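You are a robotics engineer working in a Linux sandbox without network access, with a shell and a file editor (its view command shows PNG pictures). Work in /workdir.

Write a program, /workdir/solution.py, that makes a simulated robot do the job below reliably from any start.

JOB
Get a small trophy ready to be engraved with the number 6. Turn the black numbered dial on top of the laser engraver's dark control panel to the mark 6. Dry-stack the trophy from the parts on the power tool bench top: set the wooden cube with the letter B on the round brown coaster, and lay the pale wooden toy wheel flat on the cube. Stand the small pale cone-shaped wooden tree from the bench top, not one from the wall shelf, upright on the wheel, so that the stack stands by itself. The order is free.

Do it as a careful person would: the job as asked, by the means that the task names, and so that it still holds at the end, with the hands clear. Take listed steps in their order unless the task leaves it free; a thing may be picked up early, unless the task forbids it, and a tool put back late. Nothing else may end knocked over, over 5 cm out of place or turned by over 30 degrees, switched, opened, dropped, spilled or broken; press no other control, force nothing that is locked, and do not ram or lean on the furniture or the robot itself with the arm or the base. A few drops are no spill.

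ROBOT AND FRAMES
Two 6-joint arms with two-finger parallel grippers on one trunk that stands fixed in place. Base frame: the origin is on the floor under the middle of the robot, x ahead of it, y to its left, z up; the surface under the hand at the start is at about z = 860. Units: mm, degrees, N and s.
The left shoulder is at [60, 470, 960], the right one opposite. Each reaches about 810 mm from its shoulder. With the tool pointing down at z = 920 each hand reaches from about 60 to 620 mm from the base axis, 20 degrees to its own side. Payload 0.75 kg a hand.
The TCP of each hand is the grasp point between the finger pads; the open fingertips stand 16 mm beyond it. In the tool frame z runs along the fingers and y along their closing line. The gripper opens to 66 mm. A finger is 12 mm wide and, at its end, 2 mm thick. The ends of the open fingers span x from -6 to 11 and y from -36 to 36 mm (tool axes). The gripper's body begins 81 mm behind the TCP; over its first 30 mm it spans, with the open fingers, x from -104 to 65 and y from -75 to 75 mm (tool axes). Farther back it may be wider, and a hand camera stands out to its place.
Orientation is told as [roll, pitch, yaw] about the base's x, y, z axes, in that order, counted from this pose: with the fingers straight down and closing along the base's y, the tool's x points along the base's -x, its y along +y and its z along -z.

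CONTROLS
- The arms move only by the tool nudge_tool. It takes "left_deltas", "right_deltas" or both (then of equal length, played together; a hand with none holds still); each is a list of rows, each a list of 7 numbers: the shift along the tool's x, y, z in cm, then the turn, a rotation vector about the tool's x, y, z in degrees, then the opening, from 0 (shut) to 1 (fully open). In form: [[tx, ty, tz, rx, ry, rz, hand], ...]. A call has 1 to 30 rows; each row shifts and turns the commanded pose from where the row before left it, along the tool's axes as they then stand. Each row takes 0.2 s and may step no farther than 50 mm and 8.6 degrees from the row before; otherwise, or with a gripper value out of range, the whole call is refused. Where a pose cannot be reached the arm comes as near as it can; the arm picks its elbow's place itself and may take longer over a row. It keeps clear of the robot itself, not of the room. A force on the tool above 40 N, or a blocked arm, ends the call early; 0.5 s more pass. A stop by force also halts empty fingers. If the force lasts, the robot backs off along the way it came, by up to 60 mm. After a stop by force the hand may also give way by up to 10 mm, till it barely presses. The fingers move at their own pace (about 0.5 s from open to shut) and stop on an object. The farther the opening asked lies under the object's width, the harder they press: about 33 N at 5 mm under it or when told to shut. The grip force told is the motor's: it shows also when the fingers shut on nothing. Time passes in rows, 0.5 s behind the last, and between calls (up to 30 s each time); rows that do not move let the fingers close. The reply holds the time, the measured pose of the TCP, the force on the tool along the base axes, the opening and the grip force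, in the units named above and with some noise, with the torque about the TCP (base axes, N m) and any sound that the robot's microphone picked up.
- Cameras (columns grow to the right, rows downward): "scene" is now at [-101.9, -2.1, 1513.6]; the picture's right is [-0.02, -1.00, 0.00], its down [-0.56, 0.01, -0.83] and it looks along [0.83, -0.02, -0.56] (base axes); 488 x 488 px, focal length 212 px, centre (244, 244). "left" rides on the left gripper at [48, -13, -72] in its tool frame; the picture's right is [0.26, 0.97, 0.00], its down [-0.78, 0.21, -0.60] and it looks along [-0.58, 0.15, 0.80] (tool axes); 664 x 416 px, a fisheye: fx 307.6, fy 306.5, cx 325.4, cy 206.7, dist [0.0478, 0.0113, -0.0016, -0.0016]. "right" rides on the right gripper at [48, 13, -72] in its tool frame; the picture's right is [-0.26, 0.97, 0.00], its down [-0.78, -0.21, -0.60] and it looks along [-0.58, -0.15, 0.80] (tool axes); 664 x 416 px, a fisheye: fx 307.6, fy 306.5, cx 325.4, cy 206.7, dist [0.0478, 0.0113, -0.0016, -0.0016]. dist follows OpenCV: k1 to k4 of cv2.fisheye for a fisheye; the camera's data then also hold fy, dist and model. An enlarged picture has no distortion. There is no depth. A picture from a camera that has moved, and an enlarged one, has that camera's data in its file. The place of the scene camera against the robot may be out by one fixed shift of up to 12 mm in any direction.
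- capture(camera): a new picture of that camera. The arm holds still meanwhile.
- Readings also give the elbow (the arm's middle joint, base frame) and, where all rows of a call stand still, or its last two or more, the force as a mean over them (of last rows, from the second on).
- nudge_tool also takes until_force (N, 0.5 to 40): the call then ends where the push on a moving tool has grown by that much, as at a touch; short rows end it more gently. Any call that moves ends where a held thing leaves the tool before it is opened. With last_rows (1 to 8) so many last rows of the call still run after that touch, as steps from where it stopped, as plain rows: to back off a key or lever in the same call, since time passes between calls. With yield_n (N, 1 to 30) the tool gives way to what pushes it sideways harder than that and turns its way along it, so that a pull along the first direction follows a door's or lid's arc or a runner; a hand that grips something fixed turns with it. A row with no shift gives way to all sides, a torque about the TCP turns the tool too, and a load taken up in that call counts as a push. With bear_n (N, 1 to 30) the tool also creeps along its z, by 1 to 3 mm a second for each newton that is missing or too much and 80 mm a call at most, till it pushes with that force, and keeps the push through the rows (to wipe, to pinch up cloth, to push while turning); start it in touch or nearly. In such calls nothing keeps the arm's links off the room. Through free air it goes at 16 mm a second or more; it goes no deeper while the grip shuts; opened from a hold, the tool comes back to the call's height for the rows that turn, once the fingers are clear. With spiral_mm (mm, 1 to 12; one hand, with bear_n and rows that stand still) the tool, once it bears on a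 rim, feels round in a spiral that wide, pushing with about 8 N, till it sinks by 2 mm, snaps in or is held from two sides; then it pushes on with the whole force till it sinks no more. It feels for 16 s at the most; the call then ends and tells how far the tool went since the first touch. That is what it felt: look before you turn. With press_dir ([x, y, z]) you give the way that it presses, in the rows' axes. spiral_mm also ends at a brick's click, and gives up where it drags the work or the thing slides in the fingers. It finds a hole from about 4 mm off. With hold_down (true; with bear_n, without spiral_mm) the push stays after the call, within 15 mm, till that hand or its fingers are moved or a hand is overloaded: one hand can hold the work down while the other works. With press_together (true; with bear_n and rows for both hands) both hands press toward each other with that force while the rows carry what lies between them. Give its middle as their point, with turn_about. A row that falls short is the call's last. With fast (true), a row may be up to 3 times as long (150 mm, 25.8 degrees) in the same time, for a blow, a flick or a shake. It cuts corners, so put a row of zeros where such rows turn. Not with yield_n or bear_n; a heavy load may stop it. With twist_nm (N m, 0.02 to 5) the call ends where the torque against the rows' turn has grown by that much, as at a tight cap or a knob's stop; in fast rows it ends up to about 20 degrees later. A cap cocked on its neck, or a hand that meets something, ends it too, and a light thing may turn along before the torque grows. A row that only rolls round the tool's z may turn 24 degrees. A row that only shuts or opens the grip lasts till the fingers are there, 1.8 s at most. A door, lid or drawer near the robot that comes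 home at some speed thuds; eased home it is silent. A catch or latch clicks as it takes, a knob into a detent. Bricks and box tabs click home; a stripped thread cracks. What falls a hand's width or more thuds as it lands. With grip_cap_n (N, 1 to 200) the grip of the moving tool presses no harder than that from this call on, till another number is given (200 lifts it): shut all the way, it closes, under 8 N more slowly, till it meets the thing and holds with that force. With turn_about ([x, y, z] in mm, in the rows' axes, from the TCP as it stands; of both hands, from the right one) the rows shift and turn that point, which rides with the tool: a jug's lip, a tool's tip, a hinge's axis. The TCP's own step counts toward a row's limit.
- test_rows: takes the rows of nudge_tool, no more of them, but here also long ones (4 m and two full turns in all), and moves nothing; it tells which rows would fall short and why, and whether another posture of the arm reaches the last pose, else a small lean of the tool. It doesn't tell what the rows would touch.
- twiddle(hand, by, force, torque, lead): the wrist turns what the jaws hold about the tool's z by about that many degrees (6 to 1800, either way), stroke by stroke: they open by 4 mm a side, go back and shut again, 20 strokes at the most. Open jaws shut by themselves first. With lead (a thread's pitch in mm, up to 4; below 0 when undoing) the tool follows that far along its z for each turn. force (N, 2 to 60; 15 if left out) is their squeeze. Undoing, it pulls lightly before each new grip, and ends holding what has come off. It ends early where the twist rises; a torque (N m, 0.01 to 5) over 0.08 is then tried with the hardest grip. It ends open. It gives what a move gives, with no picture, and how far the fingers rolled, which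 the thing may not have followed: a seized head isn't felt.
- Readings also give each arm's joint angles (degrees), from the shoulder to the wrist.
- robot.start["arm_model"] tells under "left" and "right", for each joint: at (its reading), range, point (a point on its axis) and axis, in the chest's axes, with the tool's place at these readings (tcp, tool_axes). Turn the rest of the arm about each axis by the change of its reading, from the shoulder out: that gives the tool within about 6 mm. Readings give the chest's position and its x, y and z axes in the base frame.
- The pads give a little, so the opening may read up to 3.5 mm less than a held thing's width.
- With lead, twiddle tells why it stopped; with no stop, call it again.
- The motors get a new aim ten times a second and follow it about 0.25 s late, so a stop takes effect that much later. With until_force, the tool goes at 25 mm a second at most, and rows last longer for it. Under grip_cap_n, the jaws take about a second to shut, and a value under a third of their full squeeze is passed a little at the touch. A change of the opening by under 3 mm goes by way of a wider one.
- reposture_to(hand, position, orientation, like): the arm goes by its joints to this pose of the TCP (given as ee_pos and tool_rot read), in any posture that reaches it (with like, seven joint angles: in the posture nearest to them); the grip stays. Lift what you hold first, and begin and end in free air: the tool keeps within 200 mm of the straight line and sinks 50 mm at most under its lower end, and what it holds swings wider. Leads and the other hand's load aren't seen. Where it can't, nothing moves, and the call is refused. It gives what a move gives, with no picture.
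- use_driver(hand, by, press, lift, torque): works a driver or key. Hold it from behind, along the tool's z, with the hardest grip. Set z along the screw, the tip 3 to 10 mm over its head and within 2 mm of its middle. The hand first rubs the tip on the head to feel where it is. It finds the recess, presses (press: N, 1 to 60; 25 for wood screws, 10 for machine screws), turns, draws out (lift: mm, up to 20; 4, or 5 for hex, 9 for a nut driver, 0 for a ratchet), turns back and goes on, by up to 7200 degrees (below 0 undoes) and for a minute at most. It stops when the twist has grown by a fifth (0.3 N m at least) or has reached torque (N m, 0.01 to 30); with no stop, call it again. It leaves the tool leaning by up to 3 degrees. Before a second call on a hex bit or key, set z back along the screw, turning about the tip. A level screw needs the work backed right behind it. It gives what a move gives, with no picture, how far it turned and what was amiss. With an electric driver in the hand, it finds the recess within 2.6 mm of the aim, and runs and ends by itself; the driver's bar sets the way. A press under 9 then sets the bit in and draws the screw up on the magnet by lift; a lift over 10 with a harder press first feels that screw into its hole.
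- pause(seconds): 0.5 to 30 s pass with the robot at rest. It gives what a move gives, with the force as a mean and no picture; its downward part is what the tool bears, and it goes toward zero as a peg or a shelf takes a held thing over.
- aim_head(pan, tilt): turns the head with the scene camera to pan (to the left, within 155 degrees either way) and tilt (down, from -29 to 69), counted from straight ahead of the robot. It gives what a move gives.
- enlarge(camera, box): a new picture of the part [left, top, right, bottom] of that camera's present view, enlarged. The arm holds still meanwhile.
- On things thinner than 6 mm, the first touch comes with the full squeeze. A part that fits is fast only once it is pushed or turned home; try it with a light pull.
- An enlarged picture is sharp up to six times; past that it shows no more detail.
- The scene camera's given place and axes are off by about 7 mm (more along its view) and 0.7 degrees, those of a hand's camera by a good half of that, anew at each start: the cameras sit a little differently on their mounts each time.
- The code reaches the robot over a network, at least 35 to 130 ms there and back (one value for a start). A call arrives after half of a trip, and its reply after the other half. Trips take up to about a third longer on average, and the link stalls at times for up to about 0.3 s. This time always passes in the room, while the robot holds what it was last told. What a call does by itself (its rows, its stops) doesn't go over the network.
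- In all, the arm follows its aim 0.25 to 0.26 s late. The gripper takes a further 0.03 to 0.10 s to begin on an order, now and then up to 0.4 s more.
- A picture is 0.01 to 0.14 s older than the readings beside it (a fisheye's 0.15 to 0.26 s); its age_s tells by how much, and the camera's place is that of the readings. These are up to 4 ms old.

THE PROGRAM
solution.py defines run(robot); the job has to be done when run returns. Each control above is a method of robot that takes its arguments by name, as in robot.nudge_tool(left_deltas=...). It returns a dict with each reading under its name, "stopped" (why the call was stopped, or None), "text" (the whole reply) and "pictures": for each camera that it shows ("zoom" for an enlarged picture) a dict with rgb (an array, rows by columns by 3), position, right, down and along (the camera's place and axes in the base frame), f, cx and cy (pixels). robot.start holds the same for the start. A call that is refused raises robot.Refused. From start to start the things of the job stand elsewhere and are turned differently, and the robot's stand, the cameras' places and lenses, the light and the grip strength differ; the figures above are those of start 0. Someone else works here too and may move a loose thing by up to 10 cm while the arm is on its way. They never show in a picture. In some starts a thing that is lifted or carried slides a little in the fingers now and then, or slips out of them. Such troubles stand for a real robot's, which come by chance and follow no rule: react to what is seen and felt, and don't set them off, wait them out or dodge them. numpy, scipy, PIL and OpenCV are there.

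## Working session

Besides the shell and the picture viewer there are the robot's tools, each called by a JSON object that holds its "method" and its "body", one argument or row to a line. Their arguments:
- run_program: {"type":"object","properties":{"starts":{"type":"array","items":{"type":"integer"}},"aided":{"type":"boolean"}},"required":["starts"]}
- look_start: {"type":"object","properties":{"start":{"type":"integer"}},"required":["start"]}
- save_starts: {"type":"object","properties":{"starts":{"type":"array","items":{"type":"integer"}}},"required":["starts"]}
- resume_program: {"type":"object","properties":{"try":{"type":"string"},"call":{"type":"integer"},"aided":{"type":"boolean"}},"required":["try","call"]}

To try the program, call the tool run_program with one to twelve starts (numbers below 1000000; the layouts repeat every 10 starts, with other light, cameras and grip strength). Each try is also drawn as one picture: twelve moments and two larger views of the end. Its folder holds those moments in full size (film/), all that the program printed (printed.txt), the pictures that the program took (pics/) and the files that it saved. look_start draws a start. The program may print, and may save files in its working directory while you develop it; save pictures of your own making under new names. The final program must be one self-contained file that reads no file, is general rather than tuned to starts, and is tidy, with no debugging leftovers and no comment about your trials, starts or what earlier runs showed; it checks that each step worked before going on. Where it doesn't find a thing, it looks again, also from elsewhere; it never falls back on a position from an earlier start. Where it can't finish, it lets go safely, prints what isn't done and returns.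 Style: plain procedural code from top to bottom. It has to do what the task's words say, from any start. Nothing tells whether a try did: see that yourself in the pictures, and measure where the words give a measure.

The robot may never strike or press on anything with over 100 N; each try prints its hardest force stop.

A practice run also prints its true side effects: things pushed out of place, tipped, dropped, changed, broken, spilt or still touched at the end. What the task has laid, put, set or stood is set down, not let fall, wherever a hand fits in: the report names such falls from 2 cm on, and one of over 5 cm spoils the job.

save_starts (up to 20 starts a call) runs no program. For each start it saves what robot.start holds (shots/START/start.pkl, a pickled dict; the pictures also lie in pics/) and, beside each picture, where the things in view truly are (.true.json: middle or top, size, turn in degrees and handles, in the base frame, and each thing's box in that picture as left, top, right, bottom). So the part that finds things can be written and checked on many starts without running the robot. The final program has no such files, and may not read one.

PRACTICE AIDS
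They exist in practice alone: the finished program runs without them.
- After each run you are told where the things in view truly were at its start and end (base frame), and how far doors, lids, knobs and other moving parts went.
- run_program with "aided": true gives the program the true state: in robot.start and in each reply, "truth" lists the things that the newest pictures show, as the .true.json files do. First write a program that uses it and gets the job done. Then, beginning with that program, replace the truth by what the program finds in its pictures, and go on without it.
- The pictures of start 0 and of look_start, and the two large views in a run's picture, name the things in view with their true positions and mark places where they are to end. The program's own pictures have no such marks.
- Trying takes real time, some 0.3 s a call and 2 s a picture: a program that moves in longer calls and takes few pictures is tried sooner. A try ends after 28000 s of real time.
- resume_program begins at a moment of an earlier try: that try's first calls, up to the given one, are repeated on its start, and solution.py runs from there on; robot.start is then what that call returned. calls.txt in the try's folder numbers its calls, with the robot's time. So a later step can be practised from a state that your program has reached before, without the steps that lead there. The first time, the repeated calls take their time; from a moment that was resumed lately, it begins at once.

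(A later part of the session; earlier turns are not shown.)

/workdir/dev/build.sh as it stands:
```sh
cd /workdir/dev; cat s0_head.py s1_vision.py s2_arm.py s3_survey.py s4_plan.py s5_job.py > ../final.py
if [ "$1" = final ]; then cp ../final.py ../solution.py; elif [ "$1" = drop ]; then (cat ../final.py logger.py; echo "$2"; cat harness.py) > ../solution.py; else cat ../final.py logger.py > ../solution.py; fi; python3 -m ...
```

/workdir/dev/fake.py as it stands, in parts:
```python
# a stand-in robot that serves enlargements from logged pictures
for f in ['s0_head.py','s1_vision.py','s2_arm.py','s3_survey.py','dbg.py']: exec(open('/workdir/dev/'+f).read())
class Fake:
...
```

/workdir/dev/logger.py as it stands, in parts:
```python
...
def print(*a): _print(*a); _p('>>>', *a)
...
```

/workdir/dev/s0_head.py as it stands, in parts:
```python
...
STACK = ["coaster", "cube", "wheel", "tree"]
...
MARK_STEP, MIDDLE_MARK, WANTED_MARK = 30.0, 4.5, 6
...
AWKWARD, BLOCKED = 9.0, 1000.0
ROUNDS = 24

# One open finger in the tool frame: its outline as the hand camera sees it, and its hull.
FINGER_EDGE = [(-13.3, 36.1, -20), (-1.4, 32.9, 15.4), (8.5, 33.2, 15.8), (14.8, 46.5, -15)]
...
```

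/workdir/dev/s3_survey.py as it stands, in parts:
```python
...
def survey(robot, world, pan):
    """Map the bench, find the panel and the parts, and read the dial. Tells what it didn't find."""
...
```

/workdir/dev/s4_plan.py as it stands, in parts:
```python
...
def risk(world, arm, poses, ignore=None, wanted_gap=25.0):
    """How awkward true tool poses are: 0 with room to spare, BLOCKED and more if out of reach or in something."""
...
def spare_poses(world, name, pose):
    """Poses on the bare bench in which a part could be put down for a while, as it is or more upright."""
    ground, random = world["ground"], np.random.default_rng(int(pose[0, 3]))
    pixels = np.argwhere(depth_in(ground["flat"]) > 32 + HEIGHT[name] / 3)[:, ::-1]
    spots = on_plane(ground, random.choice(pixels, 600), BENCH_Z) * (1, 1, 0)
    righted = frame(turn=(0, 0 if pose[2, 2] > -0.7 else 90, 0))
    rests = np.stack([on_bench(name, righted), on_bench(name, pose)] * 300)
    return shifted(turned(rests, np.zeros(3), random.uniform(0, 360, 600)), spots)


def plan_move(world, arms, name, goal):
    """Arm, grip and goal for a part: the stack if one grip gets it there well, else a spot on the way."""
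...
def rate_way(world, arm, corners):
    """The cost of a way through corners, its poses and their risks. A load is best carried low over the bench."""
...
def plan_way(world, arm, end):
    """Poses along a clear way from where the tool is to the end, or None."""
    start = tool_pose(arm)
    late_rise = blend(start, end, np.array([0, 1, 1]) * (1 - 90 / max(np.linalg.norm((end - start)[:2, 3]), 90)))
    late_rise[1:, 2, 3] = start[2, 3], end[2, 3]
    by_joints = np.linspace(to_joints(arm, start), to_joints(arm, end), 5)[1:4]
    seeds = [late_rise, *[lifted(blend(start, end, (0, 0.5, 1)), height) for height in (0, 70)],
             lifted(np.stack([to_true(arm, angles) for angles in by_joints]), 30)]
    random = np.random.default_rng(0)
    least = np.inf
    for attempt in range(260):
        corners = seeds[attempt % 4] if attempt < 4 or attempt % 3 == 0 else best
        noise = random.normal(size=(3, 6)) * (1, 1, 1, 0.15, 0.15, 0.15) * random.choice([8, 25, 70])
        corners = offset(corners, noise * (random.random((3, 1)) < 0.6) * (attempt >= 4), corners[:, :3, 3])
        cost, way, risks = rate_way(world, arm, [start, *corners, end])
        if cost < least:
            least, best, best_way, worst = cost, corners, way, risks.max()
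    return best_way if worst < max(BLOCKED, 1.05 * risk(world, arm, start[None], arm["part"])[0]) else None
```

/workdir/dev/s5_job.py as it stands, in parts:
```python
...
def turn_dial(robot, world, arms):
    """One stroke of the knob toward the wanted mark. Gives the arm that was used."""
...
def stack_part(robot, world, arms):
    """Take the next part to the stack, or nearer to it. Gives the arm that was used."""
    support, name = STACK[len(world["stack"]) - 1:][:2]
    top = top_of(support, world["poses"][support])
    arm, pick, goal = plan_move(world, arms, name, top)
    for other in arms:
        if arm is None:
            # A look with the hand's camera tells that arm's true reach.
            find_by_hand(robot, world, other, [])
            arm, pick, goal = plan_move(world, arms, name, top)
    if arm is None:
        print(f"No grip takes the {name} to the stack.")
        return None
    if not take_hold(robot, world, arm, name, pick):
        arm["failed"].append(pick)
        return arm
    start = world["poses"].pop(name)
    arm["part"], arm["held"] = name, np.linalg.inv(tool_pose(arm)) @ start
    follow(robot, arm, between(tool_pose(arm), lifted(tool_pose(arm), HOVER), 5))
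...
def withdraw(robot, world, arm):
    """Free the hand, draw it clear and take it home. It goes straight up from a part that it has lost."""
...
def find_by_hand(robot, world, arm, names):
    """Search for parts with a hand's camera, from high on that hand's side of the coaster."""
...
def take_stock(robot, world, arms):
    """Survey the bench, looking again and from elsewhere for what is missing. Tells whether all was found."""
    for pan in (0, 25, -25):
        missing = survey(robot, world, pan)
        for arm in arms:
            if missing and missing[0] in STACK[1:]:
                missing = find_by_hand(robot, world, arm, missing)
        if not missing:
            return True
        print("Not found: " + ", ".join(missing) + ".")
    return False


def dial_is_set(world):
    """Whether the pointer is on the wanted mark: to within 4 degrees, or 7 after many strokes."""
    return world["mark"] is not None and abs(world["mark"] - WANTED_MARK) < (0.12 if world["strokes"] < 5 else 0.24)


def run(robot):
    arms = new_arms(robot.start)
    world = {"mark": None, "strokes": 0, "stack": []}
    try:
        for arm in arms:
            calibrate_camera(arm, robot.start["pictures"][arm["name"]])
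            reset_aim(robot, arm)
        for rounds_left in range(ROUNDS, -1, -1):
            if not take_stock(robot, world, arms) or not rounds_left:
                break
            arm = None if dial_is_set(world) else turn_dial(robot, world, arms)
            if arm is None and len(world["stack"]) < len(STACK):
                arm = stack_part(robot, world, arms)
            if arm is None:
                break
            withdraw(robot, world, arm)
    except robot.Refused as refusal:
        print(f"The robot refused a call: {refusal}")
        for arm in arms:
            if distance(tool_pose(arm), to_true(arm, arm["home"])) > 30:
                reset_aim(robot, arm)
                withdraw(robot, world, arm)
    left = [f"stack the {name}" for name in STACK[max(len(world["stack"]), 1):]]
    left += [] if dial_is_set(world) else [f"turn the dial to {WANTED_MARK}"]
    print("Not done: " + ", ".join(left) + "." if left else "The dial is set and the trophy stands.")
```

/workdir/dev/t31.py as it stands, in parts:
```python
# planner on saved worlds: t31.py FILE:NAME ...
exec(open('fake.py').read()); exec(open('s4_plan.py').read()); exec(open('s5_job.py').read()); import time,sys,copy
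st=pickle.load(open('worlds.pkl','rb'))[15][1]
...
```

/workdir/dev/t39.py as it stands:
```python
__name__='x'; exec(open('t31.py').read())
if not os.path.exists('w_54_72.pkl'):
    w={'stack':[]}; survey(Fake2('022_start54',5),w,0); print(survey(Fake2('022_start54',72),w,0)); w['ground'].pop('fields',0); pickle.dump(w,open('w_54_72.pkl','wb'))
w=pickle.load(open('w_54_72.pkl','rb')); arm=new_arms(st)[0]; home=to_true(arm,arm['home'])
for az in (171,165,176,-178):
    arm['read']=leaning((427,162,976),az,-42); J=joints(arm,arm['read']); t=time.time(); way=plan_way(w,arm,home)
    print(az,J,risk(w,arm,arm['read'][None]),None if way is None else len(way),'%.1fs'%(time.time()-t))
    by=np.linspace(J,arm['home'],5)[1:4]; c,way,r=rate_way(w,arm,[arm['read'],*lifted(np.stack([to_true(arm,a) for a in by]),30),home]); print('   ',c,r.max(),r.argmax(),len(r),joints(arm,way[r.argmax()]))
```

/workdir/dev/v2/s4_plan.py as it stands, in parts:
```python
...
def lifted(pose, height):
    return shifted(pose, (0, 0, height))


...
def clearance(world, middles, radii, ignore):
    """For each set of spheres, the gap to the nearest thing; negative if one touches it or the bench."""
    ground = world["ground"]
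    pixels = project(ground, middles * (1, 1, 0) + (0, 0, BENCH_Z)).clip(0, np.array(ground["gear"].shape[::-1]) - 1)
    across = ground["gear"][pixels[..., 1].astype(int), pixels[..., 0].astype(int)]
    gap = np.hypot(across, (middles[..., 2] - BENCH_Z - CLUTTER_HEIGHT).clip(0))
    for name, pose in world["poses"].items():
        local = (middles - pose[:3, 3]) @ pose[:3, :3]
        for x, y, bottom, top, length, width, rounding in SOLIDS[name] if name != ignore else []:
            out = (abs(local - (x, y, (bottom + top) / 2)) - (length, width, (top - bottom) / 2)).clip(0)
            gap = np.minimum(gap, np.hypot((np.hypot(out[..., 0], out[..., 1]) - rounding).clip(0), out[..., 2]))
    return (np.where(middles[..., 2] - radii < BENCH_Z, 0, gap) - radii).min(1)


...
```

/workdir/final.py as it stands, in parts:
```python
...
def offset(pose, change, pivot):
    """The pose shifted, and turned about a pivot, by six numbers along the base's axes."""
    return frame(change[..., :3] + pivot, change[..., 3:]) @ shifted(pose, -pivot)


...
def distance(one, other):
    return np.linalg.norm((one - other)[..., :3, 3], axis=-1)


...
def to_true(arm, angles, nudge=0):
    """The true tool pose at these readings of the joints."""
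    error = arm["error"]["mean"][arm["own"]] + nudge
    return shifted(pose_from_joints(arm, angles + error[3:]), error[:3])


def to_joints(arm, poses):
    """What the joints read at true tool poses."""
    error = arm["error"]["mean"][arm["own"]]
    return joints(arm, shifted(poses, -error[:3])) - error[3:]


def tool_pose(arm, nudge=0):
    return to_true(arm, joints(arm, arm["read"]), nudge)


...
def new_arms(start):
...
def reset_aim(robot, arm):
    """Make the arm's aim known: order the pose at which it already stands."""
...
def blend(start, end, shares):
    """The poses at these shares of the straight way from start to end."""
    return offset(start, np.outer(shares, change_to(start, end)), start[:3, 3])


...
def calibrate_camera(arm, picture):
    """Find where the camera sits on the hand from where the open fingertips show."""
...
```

```bash
cd /workdir/dev; python3 - <<'EOF'
s=open('s4_plan.py').read()
a=s.index('    by_joints = np.linspace'); 
s=s[:a]+'''    by_joints = np.stack([to_true(arm, angles) for angles in np.linspace(*to_joints(arm, np.stack([start, end])), 5)])
    seeds = [late_rise, *[lifted(blend(start, end, (0, 0.5, 1)), height) for height in (0, 70)],
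             lifted(by_joints[1:4], 30), lifted(by_joints[:3], 120)]
    least, bearable = np.inf, max(BLOCKED, 1.05 * risk(world, arm, start[None], arm["part"])[0])
    for attempt in range(1200):
        corners = seeds[attempt % 5] if attempt < 5 or attempt % 3 == 0 else best
        noise = RANDOM.normal(size=(3, 6)) * (1, 1, 1, 0.15, 0.15, 0.15) * RANDOM.choice([8, 25, 70])
        corners = offset(corners, noise * (RANDOM.random((3, 1)) < 0.6) * (attempt >= 5), corners[:, :3, 3])
        cost, way, risks = rate_way(world, arm, [start, *corners, end])
        if cost < least:
            least, best, best_way, worst = cost, corners, way, risks.max()
        if attempt >= 300 and worst < bearable:
            return best_way
    return None
'''
s=s.replace('''    ground, random = world["ground"], np.random.default_rng(int(pose[0, 3]))
''','''    ground = world["ground"]
''').replace("random.choice(pixels, 600)","RANDOM.choice(pixels, 600)").replace("random.uniform(0, 360, 600)","RANDOM.uniform(0, 360, 600)")
open('s4_plan.py','w').write(s)
s=open('s0_head.py').read()
s=s.replace('''ROUNDS = 24
''','''ROUNDS = 24
RANDOM = np.random.default_rng(0)
''')
open('s0_head.py','w').write(s)
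s=open('s5_job.py').read()
s=s.replace('''    for other in arms:
        if arm is None:
            # A look with the hand's camera tells that arm's true reach.
            find_by_hand(robot, world, other, [])
            arm, pick, goal = plan_move(world, arms, name, top)
''','')
s=s.replace('''    for pan in (0, 25, -25):
        missing = survey(robot, world, pan)''','''    for pan in np.roll([0, 25, -25], world["stuck"]).tolist():
        missing = survey(robot, world, pan)''')
a=s.index('def run(robot)')
s=s[:a]+'''def work_left(world):
    left = [f"stack the {name}" for name in STACK[max(len(world["stack"]), 1):]]
    return left if dial_is_set(world) else left + [f"turn the dial to {WANTED_MARK}"]


def run(robot):
    arms = new_arms(robot.start)
    world = {"mark": None, "stack": [], "strokes": 0, "stuck": 0}
    try:
        for arm in arms:
            calibrate_camera(arm, robot.start["pictures"][arm["name"]])
            reset_aim(robot, arm)
        for rounds_left in range(ROUNDS, -1, -1):
            if not take_stock(robot, world, arms) or not work_left(world) or not rounds_left or world["stuck"] > 3:
                break
            arm = None if dial_is_set(world) else turn_dial(robot, world, arms)
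            if arm is None and len(world["stack"]) < len(STACK):
                arm = stack_part(robot, world, arms)
            if arm is not None:
                withdraw(robot, world, arm)
                continue
            # Nothing was in reach. A look with each hand's camera tells the arms' true reach for the next round.
            world["stuck"] += 1
            for arm in arms:
                find_by_hand(robot, world, arm, [])
    except robot.Refused as refusal:
        print(f"The robot refused a call: {refusal}")
        for arm in arms:
            if distance(tool_pose(arm), to_true(arm, arm["home"])) > 30:
                reset_aim(robot, arm)
                withdraw(robot, world, arm)
    print("Not done: " + ", ".join(work_left(world)) + "." if work_left(world) else "The job is done.")
'''
open('s5_job.py','w').write(s)
EOF
awk 'length>120' s*.py; python3 t39.py | grep -v "^   "; (python3 t6.py 0 2 11 13 14 > /tmp/a1.txt 2>&1 &  python3 t31.py w_57_147:tree w_50_105:tree w_66:tree w_62:cube w_55_138:wheel w_58_45:cube w_55_64:cube w_54_72:cube > /tmp/a2.txt 2>&1; wait); cut -c1-110 /tmp/a1.txt;  cut -c1-170 /tmp/a2.txt
```

```text
171 [-50.7   18.76  95.9   43.63  40.17 110.43] [0.94] 51 1.6s
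165 [-48.97  17.29  97.87  40.57  35.09 118.39] [1.39] 50 1.5s
176 [-51.96  20.17  93.96  45.11  44.54 104.92] [0.85] 51 1.6s
-178 [-53.25  22.05  91.33  46.01  49.84  99.29] [0.78] 50 1.7s
0 dial l az8 t44 -90 True 1.6s
   cube r az68 t44 1.3 -> r az25 t44 1.0  True 1.0s 3.8s 19 27 31 31 36 47 40 34
   wheel r az53 t16 0.0 -> r az28 t16 0.9  True 0.6s 3.5s 27 49 67 82 82 74
   tree r az38 t27 0.1 -> r az48 t28 0.1  True 2.2s 5.2s 18 23 28 43 70 86 92 91
2 dial l az8 t48 -60.0 True 1.9s
   cube r az62 t60 2.7 -> r az37 t60 1.7 [440. 125. 860.] True 2.8s 5.6s 18 23 25 24 24 25 25 22 20
   cube r az37 t44 0.6 -> r az40 t44 0.6  True 0.3s 3.4s 18 22 27 28 25 23 27 32 37 42 39 36 34
   wheel r az30 t32 0.2 -> r az40 t32 0.9  True 0.3s 2.6s 24 41 58 65 73 78 81 78 75
   tree r az38 t36 0.1 -> r az32 t36 0.1  True 0.8s 2.8s 19 26 33 53 74 86 97 88
11 dial l az16 t32 -90 True 1.5s
   cube r az66 t24 0.0 -> r az50 t24 0.3  True 0.6s 2.5s 18 23 27 32 34 36 38
   wheel r az60 t20 0.0 -> r az50 t20 0.8  True 0.4s 2.5s 26 46 62 71 76 74
   tree r az45 t28 0.0 -> r az50 t28 0.1  True 1.6s 3.6s 17 20 22 34 57 79 82 86
13 dial l az15 t48 -90 True 1.3s
   cube r az42 t40 1.0 -> r az45 t40 0.6  True 0.5s 2.8s 17 21 22 22 22 22 22 21 21 25 28 32 35 39
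   wheel r az53 t16 0.0 -> r az42 t16 0.9  True 0.4s 2.6s 17 20 21 21 34 58 62 67 71
   tree r az40 t27 0.1 -> r az32 t28 0.1  True 1.6s 4.4s 18 22 26 47 68 90 94 90
14 dial l az29 t24 -90 True 2.8s
   cube l az-50 t28 0.0 -> l az-15 t28 0.7  True 0.4s 3.3s 18 23 29 35 28 22 26 29 33 37 38 35
   wheel l az-52 t28 0.0 -> l az-22 t28 1.1  True 0.3s 3.1s 23 23 24 25 26 27 37 47 57 67 77 78
   tree l az-59 t35 0.0 -> l az-20 t36 0.1  True 1.3s 4.6s 18 22 23 24 25 26 27 41 55 69 83 89 88
w_57_147 [ 19. -73.  28.] [-0.92  0.32 -0.24] r-16/9(5.0 z5)>r-11/9(1.3) n11 h55 | r166/-36(3.5 z34)>r100/68(1.5) n32 h99 24s
w_50_105 [-58. -58.  28.] [-0.35  0.91 -0.24] r117/-31(5.3 z35)>r-28/76(2.1) n41 h100 6s
w_66 [ 16. -97.  29.] [ 0.96  0.12 -0.27] r6/26(0.9 z28)>r-24/26(0.7) n13 h56 | r-24/-26(2.4 z33)>r98/80(2.3) n38 h107 22s
w_62 [-79. 256.   0.] [0. 0. 1.] r47/60(5.0 z33)>r23/60(1.5) n13 h28 | r38/40(0.4 z33)>r30/40(0.4) n25 h34 9s
w_55_138 [-21.  15.  38.] [-0.87  0.49  0.  ] l151/-38(4.6 z19)>l-30/52(1.8) n48 h74 5s
w_58_45 [-3. 84. 20.] [ 0.96 -0.29  0.  ] r73/54(4.2 z20)>r42/54(1.1) n16 h57 | l-48/-22(1.8 z27)>l-5/68(3.3) n27 h50 9s
w_55_64 [-52.  46.  20.] [-0.94  0.35 -0.  ] l159/-26(3.5 z28)>l-25/64(2.1) n48 h59 4s
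w_54_72 [-89. -10.  20.] [-0.99  0.15  0.  ] l172/-42(3.5 z32)>l-0/48(1.0) n49 h55 4s
```

```bash
cd /workdir/dev; sh build.sh drop "DROPS = {'cube': 1, 'wheel': 1, 'tree': 0}; FAR = (5, 130); TUMBLE = 0.2; SEED = 3; ROUNDS = 13"; cp ../final.py ../v6.py
```

```text
(no output)
```

{"method": "run_program", "body": {
  "starts": [52,54,55,58,47,50],
  "aided": true
}}

```text
start 52: the program ran to its end; ended at 637 s after 302 calls; force stops 0; side effects: wheel tipped; wheel was dropped, not set down; wheel doesn't lie flat; picture: runs/027_start52/film.png
truly, at the start (base frame, mm): laser engraver numeral dial middle [660.0, 230.0, 1064.0], turned to 90.0 degrees (shut 0.0, open 270.0); letter block middle [546.0, 132.0, 880.0], turned -118.0 degrees; coaster middle [627.0, -125.0, 867.0], turned -100.0 degrees; toy wheel middle [450.0, 0.0, 867.0], turned 90.0 degrees; turned tree middle [480.0, -120.0, 911.0], turned 90.0 degrees; laser engraver start button middle [550.0, 250.0, 1054.0], slid to -0.0 (shut 0.0, open 4.0); laser engraver mode dial middle [486.0, 230.0, 960.0], turned to -0.0 degrees (shut 0.0, open 90.0); laser engraver lid middle [646.0, 500.0, 1041.0], turned to -0.0 degrees (shut 0.0, open 92.0); battery pack middle [568.0, -480.0, 897.0], turned -139.0 degrees; battery pack release button middle [485.0, -295.0, 882.0], turned to -0.0 degrees (shut 0.0, open 12.0); laser engraver stop button middle [550.0, 210.0, 1054.0], slid to -0.0 (shut 0.0, open 4.0); battery pack middle [540.0, -300.0, 886.0], turned -95.0 degrees
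truly, at the end (base frame, mm): laser engraver numeral dial middle [660.0, 230.0, 1064.0], turned to 90.0 degrees (shut 0.0, open 270.0); letter block middle [630.0, -125.0, 894.0], turned -149.0 degrees; coaster middle [627.0, -125.0, 867.0], turned -100.0 degrees; toy wheel middle [593.0, -82.0, 877.0], turned -33.0 degrees; turned tree middle [480.0, -120.0, 911.0], turned 90.0 degrees; laser engraver start button middle [550.0, 250.0, 1054.0], slid to -0.0 (shut 0.0, open 4.0); laser engraver mode dial middle [486.0, 230.0, 960.0], turned to -0.0 degrees (shut 0.0, open 90.0); laser engraver lid middle [646.0, 500.0, 1041.0], turned to -0.0 degrees (shut 0.0, open 92.0); laser engraver stop button middle [550.0, 210.0, 1054.0], slid to -0.0 (shut 0.0, open 4.0); battery pack middle [568.0, -480.0, 897.0], turned -139.0 degrees; battery pack release button middle [485.0, -295.0, 882.0], turned to -0.0 degrees (shut 0.0, open 12.0); battery pack middle [540.0, -300.0, 886.0], turned -95.0 degrees
truly, parts that move: laser engraver numeral dial turns from 0 (shut) to 270 (open) degrees: 90 at the start, 90 to 90 on the way, 90 at the end; laser engraver start button slides from 0 (shut) to 4 (open) mm: -0 at the start, -0 to -0 on the way, -0 at the end; laser engraver mode dial turns from 0 (shut) to 90 (open) degrees: -0 at the start, -0 to -0 on the way, -0 at the end; laser engraver lid turns from 0 (shut) to 92 (open) degrees: -0 at the start, -0 to -0 on the way, -0 at the end; battery pack release button turns from 0 (shut) to 12 (open) degrees: -0 at the start, -0 to -0 on the way, -0 at the end; laser engraver stop button slides from 0 (shut) to 4 (open) mm: -0 at the start, -0 to -0 on the way, -0 at the end; power tool bench second upper drawer slides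 from 0 (shut) to 336 (open) mm: 0 at the start, 0 to 0 on the way, 0 at the end; power tool bench second centre drawer slides from 0 (shut) to 336 (open) mm: 0 at the start, 0 to 0 on the way, 0 at the end
The cube is out of reach with this grip.
The left arm has no clear way.
Not found: coaster.
No grip takes the wheel to the stack.
Not found: coaster.
Not found: coaster.
No grip takes the wheel to the stack.
No grip takes the wheel to the stack.
Not found: coaster.
No grip takes the wheel to the stack.
Not found: coaster.
Not found: coaster.
Not done: stack the wheel, stack the tree.
calls 302 real 1517

start 54: the program ran to its end; ended at 359 s after 173 calls; force stops 0; side effects: none; picture: runs/027_start54/film.png
truly, at the start (base frame, mm): laser engraver numeral dial middle [560.0, 330.0, 1064.0], turned to 90.0 degrees (shut 0.0, open 270.0); letter block middle [338.0, 176.0, 880.0], turned 130.0 degrees; coaster middle [630.0, 153.0, 867.0], turned -180.0 degrees; toy wheel middle [350.0, 100.0, 867.0], turned 90.0 degrees; turned tree middle [380.0, -20.0, 911.0], turned 90.0 degrees; laser engraver mode dial middle [386.0, 330.0, 960.0], turned to -0.0 degrees (shut 0.0, open 90.0); laser engraver lid middle [546.0, 600.0, 1041.0], turned to -0.0 degrees (shut 0.0, open 92.0); battery pack release button middle [473.0, -435.0, 897.0], turned to -0.0 degrees (shut 0.0, open 12.0); battery pack middle [468.0, -380.0, 897.0], turned -139.0 degrees; cordless drill trigger middle [588.0, -413.0, 897.0], slid to -0.0 (shut 0.0, open 8.0); battery pack release button middle [385.0, -195.0, 882.0], turned to -0.0 degrees (shut 0.0, open 12.0); battery pack middle [468.0, -730.0, 897.0], turned -167.0 degrees; cordless drill middle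 [580.0, -410.0, 897.0], turned -83.0 degrees; battery pack middle [440.0, -200.0, 886.0], turned -95.0 degrees; cordless drill chuck middle [640.0, -518.0, 897.0], turned to 0.0 degrees (shut 0.0, open 360.0)
truly, at the end (base frame, mm): laser engraver numeral dial middle [560.0, 330.0, 1064.0], turned to 90.0 degrees (shut 0.0, open 270.0); letter block middle [633.0, 153.0, 894.0], turned 165.0 degrees; coaster middle [631.0, 153.0, 867.0], turned -180.0 degrees; toy wheel middle [632.0, 155.0, 921.0], turned 82.0 degrees; turned tree middle [630.0, 155.0, 979.0], turned 143.0 degrees; laser engraver mode dial middle [386.0, 330.0, 960.0], turned to -0.0 degrees (shut 0.0, open 90.0); laser engraver lid middle [546.0, 600.0, 1041.0], turned to -0.0 degrees (shut 0.0, open 92.0); battery pack release button middle [473.0, -435.0, 897.0], turned to -0.0 degrees (shut 0.0, open 12.0); battery pack middle [468.0, -380.0, 897.0], turned -139.0 degrees; cordless drill trigger middle [588.0, -413.0, 897.0], slid to -0.0 (shut 0.0, open 8.0); battery pack release button middle [385.0, -195.0, 882.0], turned to -0.0 degrees (shut 0.0, open 12.0); battery pack middle [468.0, -730.0, 897.0], turned -167.0 degrees; cordless drill middle [580.0, -410.0, 897.0], turned -83.0 degrees; battery pack middle [440.0, -200.0, 886.0], turned -95.0 degrees; cordless drill chuck middle [640.0, -518.0, 897.0], turned to 0.0 degrees (shut 0.0, open 360.0)
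truly, parts that move: laser engraver numeral dial turns from 0 (shut) to 270 (open) degrees: 90 at the start, 90 to 90 on the way, 90 at the end; laser engraver mode dial turns from 0 (shut) to 90 (open) degrees: -0 at the start, -0 to -0 on the way, -0 at the end; laser engraver lid turns from 0 (shut) to 92 (open) degrees: -0 at the start, -0 to -0 on the way, -0 at the end; battery pack release button turns from 0 (shut) to 12 (open) degrees: -0 at the start, -0 to -0 on the way, -0 at the end; cordless drill trigger slides from 0 (shut) to 8 (open) mm: -0 at the start, -0 to -0 on the way, -0 at the end; battery pack release button turns from 0 (shut) to 12 (open) degrees: -0 at the start, -0 to -0 on the way, -0 at the end; cordless drill chuck turns from 0 (shut) to 360 (open) degrees: 0 at the start, 0 to 0 on the way, 0 at the end; laser engraver start button slides from 0 (shut) to 4 (open) mm: -0 at the start, -0 to -0 on the way, -0 at the end
Not found: coaster.
The job is done.
calls 173 real 873

start 55: the program ran to its end; ended at 365 s after 165 calls; force stops 0; side effects: none; picture: runs/027_start55/film.png
truly, at the start (base frame, mm): laser engraver numeral dial middle [610.0, 180.0, 1064.0], turned to 90.0 degrees (shut 0.0, open 270.0); letter block middle [373.0, 42.0, 880.0], turned -67.0 degrees; coaster middle [587.0, -51.0, 867.0], turned 155.0 degrees; toy wheel middle [400.0, -50.0, 867.0], turned 90.0 degrees; turned tree middle [430.0, -170.0, 911.0], turned 90.0 degrees; laser engraver lid middle [596.0, 450.0, 1041.0], turned to -0.0 degrees (shut 0.0, open 92.0); battery pack release button middle [435.0, -345.0, 882.0], turned to -0.0 degrees (shut 0.0, open 12.0); battery pack middle [518.0, -530.0, 897.0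], turned -139.0 degrees; laser engraver start button middle [500.0, 200.0, 1054.0], slid to -0.0 (shut 0.0, open 4.0); battery pack middle [490.0, -350.0, 886.0], turned -95.0 degrees; laser engraver mode dial middle [436.0, 180.0, 960.0], turned to -0.0 degrees (shut 0.0, open 90.0); laser engraver stop button middle [500.0, 160.0, 1054.0], slid to -0.0 (shut 0.0, open 4.0); cordless drill trigger middle [638.0, -563.0, 897.0], slid to -0.0 (shut 0.0, open 8.0); cordless drill middle [630.0, -560.0, 897.0], turned -83.0 degrees
truly, at the end (base frame, mm): laser engraver numeral dial middle [610.0, 180.0, 1064.0], turned to 90.0 degrees (shut 0.0, open 270.0); letter block middle [587.0, -46.0, 894.0], turned 151.0 degrees; coaster middle [587.0, -51.0, 867.0], turned 155.0 degrees; toy wheel middle [588.0, -49.0, 921.0], turned 137.0 degrees; turned tree middle [588.0, -49.0, 979.0], turned 74.0 degrees; laser engraver lid middle [596.0, 450.0, 1041.0], turned to -0.0 degrees (shut 0.0, open 92.0); battery pack release button middle [435.0, -345.0, 882.0], turned to -0.0 degrees (shut 0.0, open 12.0); battery pack middle [518.0, -530.0, 897.0], turned -139.0 degrees; battery pack middle [490.0, -350.0, 886.0], turned -95.0 degrees; laser engraver start button middle [500.0, 200.0, 1054.0], slid to -0.0 (shut 0.0, open 4.0); laser engraver mode dial middle [436.0, 180.0, 960.0], turned to -0.0 degrees (shut 0.0, open 90.0); laser engraver stop button middle [500.0, 160.0, 1054.0], slid to -0.0 (shut 0.0, open 4.0); cordless drill trigger middle [638.0, -563.0, 897.0], slid to -0.0 (shut 0.0, open 8.0); cordless drill middle [630.0, -560.0, 897.0], turned -83.0 degrees
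truly, parts that move: laser engraver numeral dial turns from 0 (shut) to 270 (open) degrees: 90 at the start, 90 to 90 on the way, 90 at the end; laser engraver lid turns from 0 (shut) to 92 (open) degrees: -0 at the start, -0 to -0 on the way, -0 at the end; battery pack release button turns from 0 (shut) to 12 (open) degrees: -0 at the start, -0 to -0 on the way, -0 at the end; laser engraver start button slides from 0 (shut) to 4 (open) mm: -0 at the start, -0 to -0 on the way, -0 at the end; laser engraver mode dial turns from 0 (shut) to 90 (open) degrees: -0 at the start, -0 to -0 on the way, -0 at the end; laser engraver stop button slides from 0 (shut) to 4 (open) mm: -0 at the start, -0 to -0 on the way, -0 at the end; cordless drill trigger slides from 0 (shut) to 8 (open) mm: -0 at the start, -0 to -0 on the way, -0 at the end; power tool bench second upper drawer slides from 0 (shut) to 336 (open) mm: 0 at the start, 0 to 0 on the way, 0 at the end
The job is done.
calls 165 real 843

start 58: the program ran to its end; ended at 434 s after 196 calls; force stops 0; side effects: none; picture: runs/027_start58/film.png
truly, at the start (base frame, mm): laser engraver numeral dial middle [560.0, 230.0, 1064.0], turned to 90.0 degrees (shut 0.0, open 270.0); letter block middle [380.0, 91.0, 880.0], turned 129.0 degrees; coaster middle [511.0, 39.0, 867.0], turned -142.0 degrees; toy wheel middle [350.0, 0.0, 867.0], turned 90.0 degrees; turned tree middle [380.0, -120.0, 911.0], turned 90.0 degrees; laser engraver lid middle [546.0, 500.0, 1041.0], turned to -0.0 degrees (shut 0.0, open 92.0); laser engraver start button middle [450.0, 250.0, 1054.0], slid to -0.0 (shut 0.0, open 4.0); battery pack middle [468.0, -480.0, 897.0], turned -139.0 degrees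; laser engraver stop button middle [450.0, 210.0, 1054.0], slid to -0.0 (shut 0.0, open 4.0); laser engraver mode dial middle [386.0, 230.0, 960.0], turned to -0.0 degrees (shut 0.0, open 90.0); battery pack release button middle [385.0, -295.0, 882.0], turned to -0.0 degrees (shut 0.0, open 12.0); battery pack middle [440.0, -300.0, 886.0], turned -95.0 degrees; cordless drill trigger middle [588.0, -513.0, 897.0], slid to -0.0 (shut 0.0, open 8.0); cordless drill middle [580.0, -510.0, 897.0], turned -83.0 degrees
truly, at the end (base frame, mm): laser engraver numeral dial middle [560.0, 230.0, 1064.0], turned to 90.0 degrees (shut 0.0, open 270.0); letter block middle [512.0, 37.0, 894.0], turned 65.0 degrees; coaster middle [511.0, 38.0, 867.0], turned -142.0 degrees; toy wheel middle [512.0, 36.0, 921.0], turned 88.0 degrees; turned tree middle [512.0, 36.0, 979.0], turned 111.0 degrees; laser engraver lid middle [546.0, 500.0, 1041.0], turned to -0.0 degrees (shut 0.0, open 92.0); laser engraver start button middle [450.0, 250.0, 1054.0], slid to -0.0 (shut 0.0, open 4.0); battery pack middle [468.0, -480.0, 897.0], turned -139.0 degrees; laser engraver stop button middle [450.0, 210.0, 1054.0], slid to -0.0 (shut 0.0, open 4.0); laser engraver mode dial middle [386.0, 230.0, 960.0], turned to -0.0 degrees (shut 0.0, open 90.0); battery pack release button middle [385.0, -295.0, 882.0], turned to -0.0 degrees (shut 0.0, open 12.0); battery pack middle [440.0, -300.0, 886.0], turned -95.0 degrees; cordless drill trigger middle [588.0, -513.0, 897.0], slid to -0.0 (shut 0.0, open 8.0); cordless drill middle [580.0, -510.0, 897.0], turned -83.0 degrees
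truly, parts that move: laser engraver numeral dial turns from 0 (shut) to 270 (open) degrees: 90 at the start, 90 to 90 on the way, 90 at the end; laser engraver lid turns from 0 (shut) to 92 (open) degrees: -0 at the start, -0 to -0 on the way, -0 at the end; laser engraver start button slides from 0 (shut) to 4 (open) mm: -0 at the start, -0 to -0 on the way, -0 at the end; laser engraver stop button slides from 0 (shut) to 4 (open) mm: -0 at the start, -0 to -0 on the way, -0 at the end; laser engraver mode dial turns from 0 (shut) to 90 (open) degrees: -0 at the start, -0 to -0 on the way, -0 at the end; battery pack release button turns from 0 (shut) to 12 (open) degrees: -0 at the start, -0 to -0 on the way, -0 at the end; cordless drill trigger slides from 0 (shut) to 8 (open) mm: -0 at the start, -0 to -0 on the way, -0 at the end; power tool bench second upper drawer slides from 0 (shut) to 336 (open) mm: 0 at the start, 0 to 0 on the way, 0 at the end
The cube is not where it was seen.
The job is done.
calls 196 real 1036

start 47: the program ran to its end; ended at 348 s after 165 calls; force stops 0; side effects: none; picture: runs/027_start47/film.png
truly, at the start (base frame, mm): laser engraver numeral dial middle [560.0, 230.0, 1064.0], turned to 90.0 degrees (shut 0.0, open 270.0); letter block middle [326.0, 206.0, 880.0], turned -58.0 degrees; coaster middle [490.0, 63.0, 867.0], turned -90.0 degrees; toy wheel middle [350.0, 0.0, 867.0], turned 90.0 degrees; turned tree middle [380.0, -120.0, 911.0], turned 90.0 degrees; laser engraver lid middle [546.0, 500.0, 1041.0], turned to -0.0 degrees (shut 0.0, open 92.0); battery pack middle [468.0, -480.0, 897.0], turned -139.0 degrees; laser engraver mode dial middle [386.0, 230.0, 960.0], turned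 to -0.0 degrees (shut 0.0, open 90.0); battery pack release button middle [385.0, -295.0, 882.0], turned to -0.0 degrees (shut 0.0, open 12.0); battery pack middle [440.0, -300.0, 886.0], turned -95.0 degrees; cordless drill trigger middle [588.0, -513.0, 897.0], slid to -0.0 (shut 0.0, open 8.0); cordless drill middle [580.0, -510.0, 897.0], turned -83.0 degrees
truly, at the end (base frame, mm): laser engraver numeral dial middle [560.0, 230.0, 1064.0], turned to 90.0 degrees (shut 0.0, open 270.0); letter block middle [491.0, 63.0, 894.0], turned -39.0 degrees; coaster middle [490.0, 63.0, 867.0], turned -90.0 degrees; toy wheel middle [488.0, 62.0, 921.0], turned 52.0 degrees; turned tree middle [486.0, 62.0, 979.0], turned 144.0 degrees; laser engraver lid middle [546.0, 500.0, 1041.0], turned to -0.0 degrees (shut 0.0, open 92.0); battery pack middle [468.0, -480.0, 897.0], turned -139.0 degrees; laser engraver mode dial middle [386.0, 230.0, 960.0], turned to -0.0 degrees (shut 0.0, open 90.0); battery pack release button middle [385.0, -295.0, 882.0], turned to -0.0 degrees (shut 0.0, open 12.0); battery pack middle [440.0, -300.0, 886.0], turned -95.0 degrees; cordless drill trigger middle [588.0, -513.0, 897.0], slid to -0.0 (shut 0.0, open 8.0); cordless drill middle [580.0, -510.0, 897.0], turned -83.0 degrees
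truly, parts that move: laser engraver numeral dial turns from 0 (shut) to 270 (open) degrees: 90 at the start, 90 to 90 on the way, 90 at the end; laser engraver lid turns from 0 (shut) to 92 (open) degrees: -0 at the start, -0 to -0 on the way, -0 at the end; laser engraver mode dial turns from 0 (shut) to 90 (open) degrees: -0 at the start, -0 to -0 on the way, -0 at the end; battery pack release button turns from 0 (shut) to 12 (open) degrees: -0 at the start, -0 to -0 on the way, -0 at the end; cordless drill trigger slides from 0 (shut) to 8 (open) mm: -0 at the start, -0 to -0 on the way, -0 at the end; laser engraver stop button slides from 0 (shut) to 4 (open) mm: -0 at the start, -0 to -0 on the way, -0 at the end; laser engraver start button slides from 0 (shut) to 4 (open) mm: -0 at the start, -0 to -0 on the way, -0 at the end; power tool bench second upper drawer slides from 0 (shut) to 336 (open) mm: 0 at the start, 0 to 0 on the way, 0 at the end
The left arm did not get through its move: stopped in row 10 (left hand): the held thing left the tool; the commanded pose is now the measured one
The job is done.
calls 165 real 822

start 50: the program ran to its end; ended at 386 s after 176 calls; force stops 0; side effects: wheel tipped; picture: runs/027_start50/film.png
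truly, at the start (base frame, mm): laser engraver numeral dial middle [560.0, 130.0, 1064.0], turned to 90.0 degrees (shut 0.0, open 270.0); letter block middle [371.0, 67.0, 880.0], turned -112.0 degrees; coaster middle [451.0, -79.0, 867.0], turned -107.0 degrees; toy wheel middle [350.0, -100.0, 867.0], turned 90.0 degrees; turned tree middle [380.0, -220.0, 911.0], turned 90.0 degrees; laser engraver lid middle [546.0, 400.0, 1041.0], turned to -0.0 degrees (shut 0.0, open 92.0); battery pack release button middle [385.0, -395.0, 882.0], turned to -0.0 degrees (shut 0.0, open 12.0); battery pack middle [440.0, -400.0, 886.0], turned -95.0 degrees; battery pack middle [468.0, -580.0, 897.0], turned -139.0 degrees; laser engraver mode dial middle [386.0, 130.0, 960.0], turned to -0.0 degrees (shut 0.0, open 90.0); cordless drill middle [580.0, -610.0, 897.0], turned -83.0 degrees; cordless drill trigger middle [588.0, -613.0, 897.0], slid to -0.0 (shut 0.0, open 8.0)
truly, at the end (base frame, mm): laser engraver numeral dial middle [560.0, 130.0, 1064.0], turned to 90.0 degrees (shut 0.0, open 270.0); letter block middle [454.0, -83.0, 894.0], turned -139.0 degrees; coaster middle [451.0, -79.0, 867.0], turned -107.0 degrees; toy wheel middle [455.0, -83.0, 921.0], turned 150.0 degrees; turned tree middle [454.0, -84.0, 979.0], turned 94.0 degrees; laser engraver lid middle [546.0, 400.0, 1041.0], turned to -0.0 degrees (shut 0.0, open 92.0); battery pack release button middle [385.0, -395.0, 882.0], turned to -0.0 degrees (shut 0.0, open 12.0); battery pack middle [440.0, -400.0, 886.0], turned -95.0 degrees; battery pack middle [468.0, -580.0, 897.0], turned -139.0 degrees; laser engraver mode dial middle [386.0, 130.0, 960.0], turned to -0.0 degrees (shut 0.0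, open 90.0); cordless drill middle [580.0, -610.0, 897.0], turned -83.0 degrees; cordless drill trigger middle [588.0, -613.0, 897.0], slid to -0.0 (shut 0.0, open 8.0)
truly, parts that move: laser engraver numeral dial turns from 0 (shut) to 270 (open) degrees: 90 at the start, 90 to 90 on the way, 90 at the end; laser engraver lid turns from 0 (shut) to 92 (open) degrees: -0 at the start, -0 to -0 on the way, -0 at the end; battery pack release button turns from 0 (shut) to 12 (open) degrees: -0 at the start, -0 to -0 on the way, -0 at the end; laser engraver mode dial turns from 0 (shut) to 90 (open) degrees: -0 at the start, -0 to -0 on the way, -0 at the end; cordless drill trigger slides from 0 (shut) to 8 (open) mm: -0 at the start, -0 to -0 on the way, -0 at the end; laser engraver start button slides from 0 (shut) to 4 (open) mm: -0 at the start, -0 to -0 on the way, -0 at the end; laser engraver stop button slides from 0 (shut) to 4 (open) mm: -0 at the start, -0 to -0 on the way, -0 at the end; power tool bench second upper drawer slides from 0 (shut) to 336 (open) mm: 0 at the start, 0 to 0 on the way, 0 at the end
The cube is not where it was seen.
The job is done.
calls 176 real 912
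```

```bash
cd /workdir/dev; ls; cat build.sh; wc -l s*.py
```

```text
an0.py
an1.py
an2.py
an3.py
an4.py
an5.py
an6.py
base0.py
build.sh
dbg.py
e1.py
e2.py
e3.py
e4.py
e5.py
e6.py
e7.py
fake.py
harness.py
logger.py
looks.pkl
lying.pkl
mounts.pkl
s0_head.py
s1_vision.py
s2_arm.py
s3_survey.py
s4_plan.py
s5_job.py
t1.py
t10.py
t11.py
t12.py
t13.py
t14.py
t15.py
t16.py
t17.py
t18.py
t19.py
t2.py
t20.py
t21.py
t22.py
t23.py
t24.py
t25.py
t26.py
t27.py
t28.py
t29.py
t3.py
t30.py
t31.py
t32.py
t33.py
t34.py
t35.py
t36.py
t37.py
t38.py
t39.py
t4.py
t5.py
t6.py
t7.py
t8.py
t9.py
v2
v4
w_50_105.pkl
w_50_130.pkl
w_50_153.pkl
w_50_176.pkl
w_50_212.pkl
w_50_213.pkl
w_50_238.pkl
w_51_109.pkl
w_51_144.pkl
w_51_182.pkl
w_53_132.pkl
w_53_153.pkl
w_53_190.pkl
w_54_110.pkl
w_54_153.pkl
w_54_189.pkl
w_54_228.pkl
w_54_72.pkl
w_55_109.pkl
w_55_138.pkl
w_55_145.pkl
w_55_64.pkl
w_57_109.pkl
w_57_111.pkl
w_57_147.pkl
w_57_149.pkl
w_58_139.pkl
w_58_45.pkl
w_62.pkl
w_66.pkl
worlds.pkl
cd /workdir/dev; cat s0_head.py s1_vision.py s2_arm.py s3_survey.py s4_plan.py s5_job.py > ../final.py
if [ "$1" = final ]; then cp ../final.py ../solution.py; elif [ "$1" = drop ]; then (cat ../final.py logger.py; echo "$2"; cat harness.py) > ../solution.py; else cat ../final.py logger.py > ../solution.py; fi; python3 -m py_compile ../solution.py
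  112 s0_head.py
  336 s1_vision.py
  290 s2_arm.py
  198 s3_survey.py
  195 s4_plan.py
  262 s5_job.py
 1393 total
```

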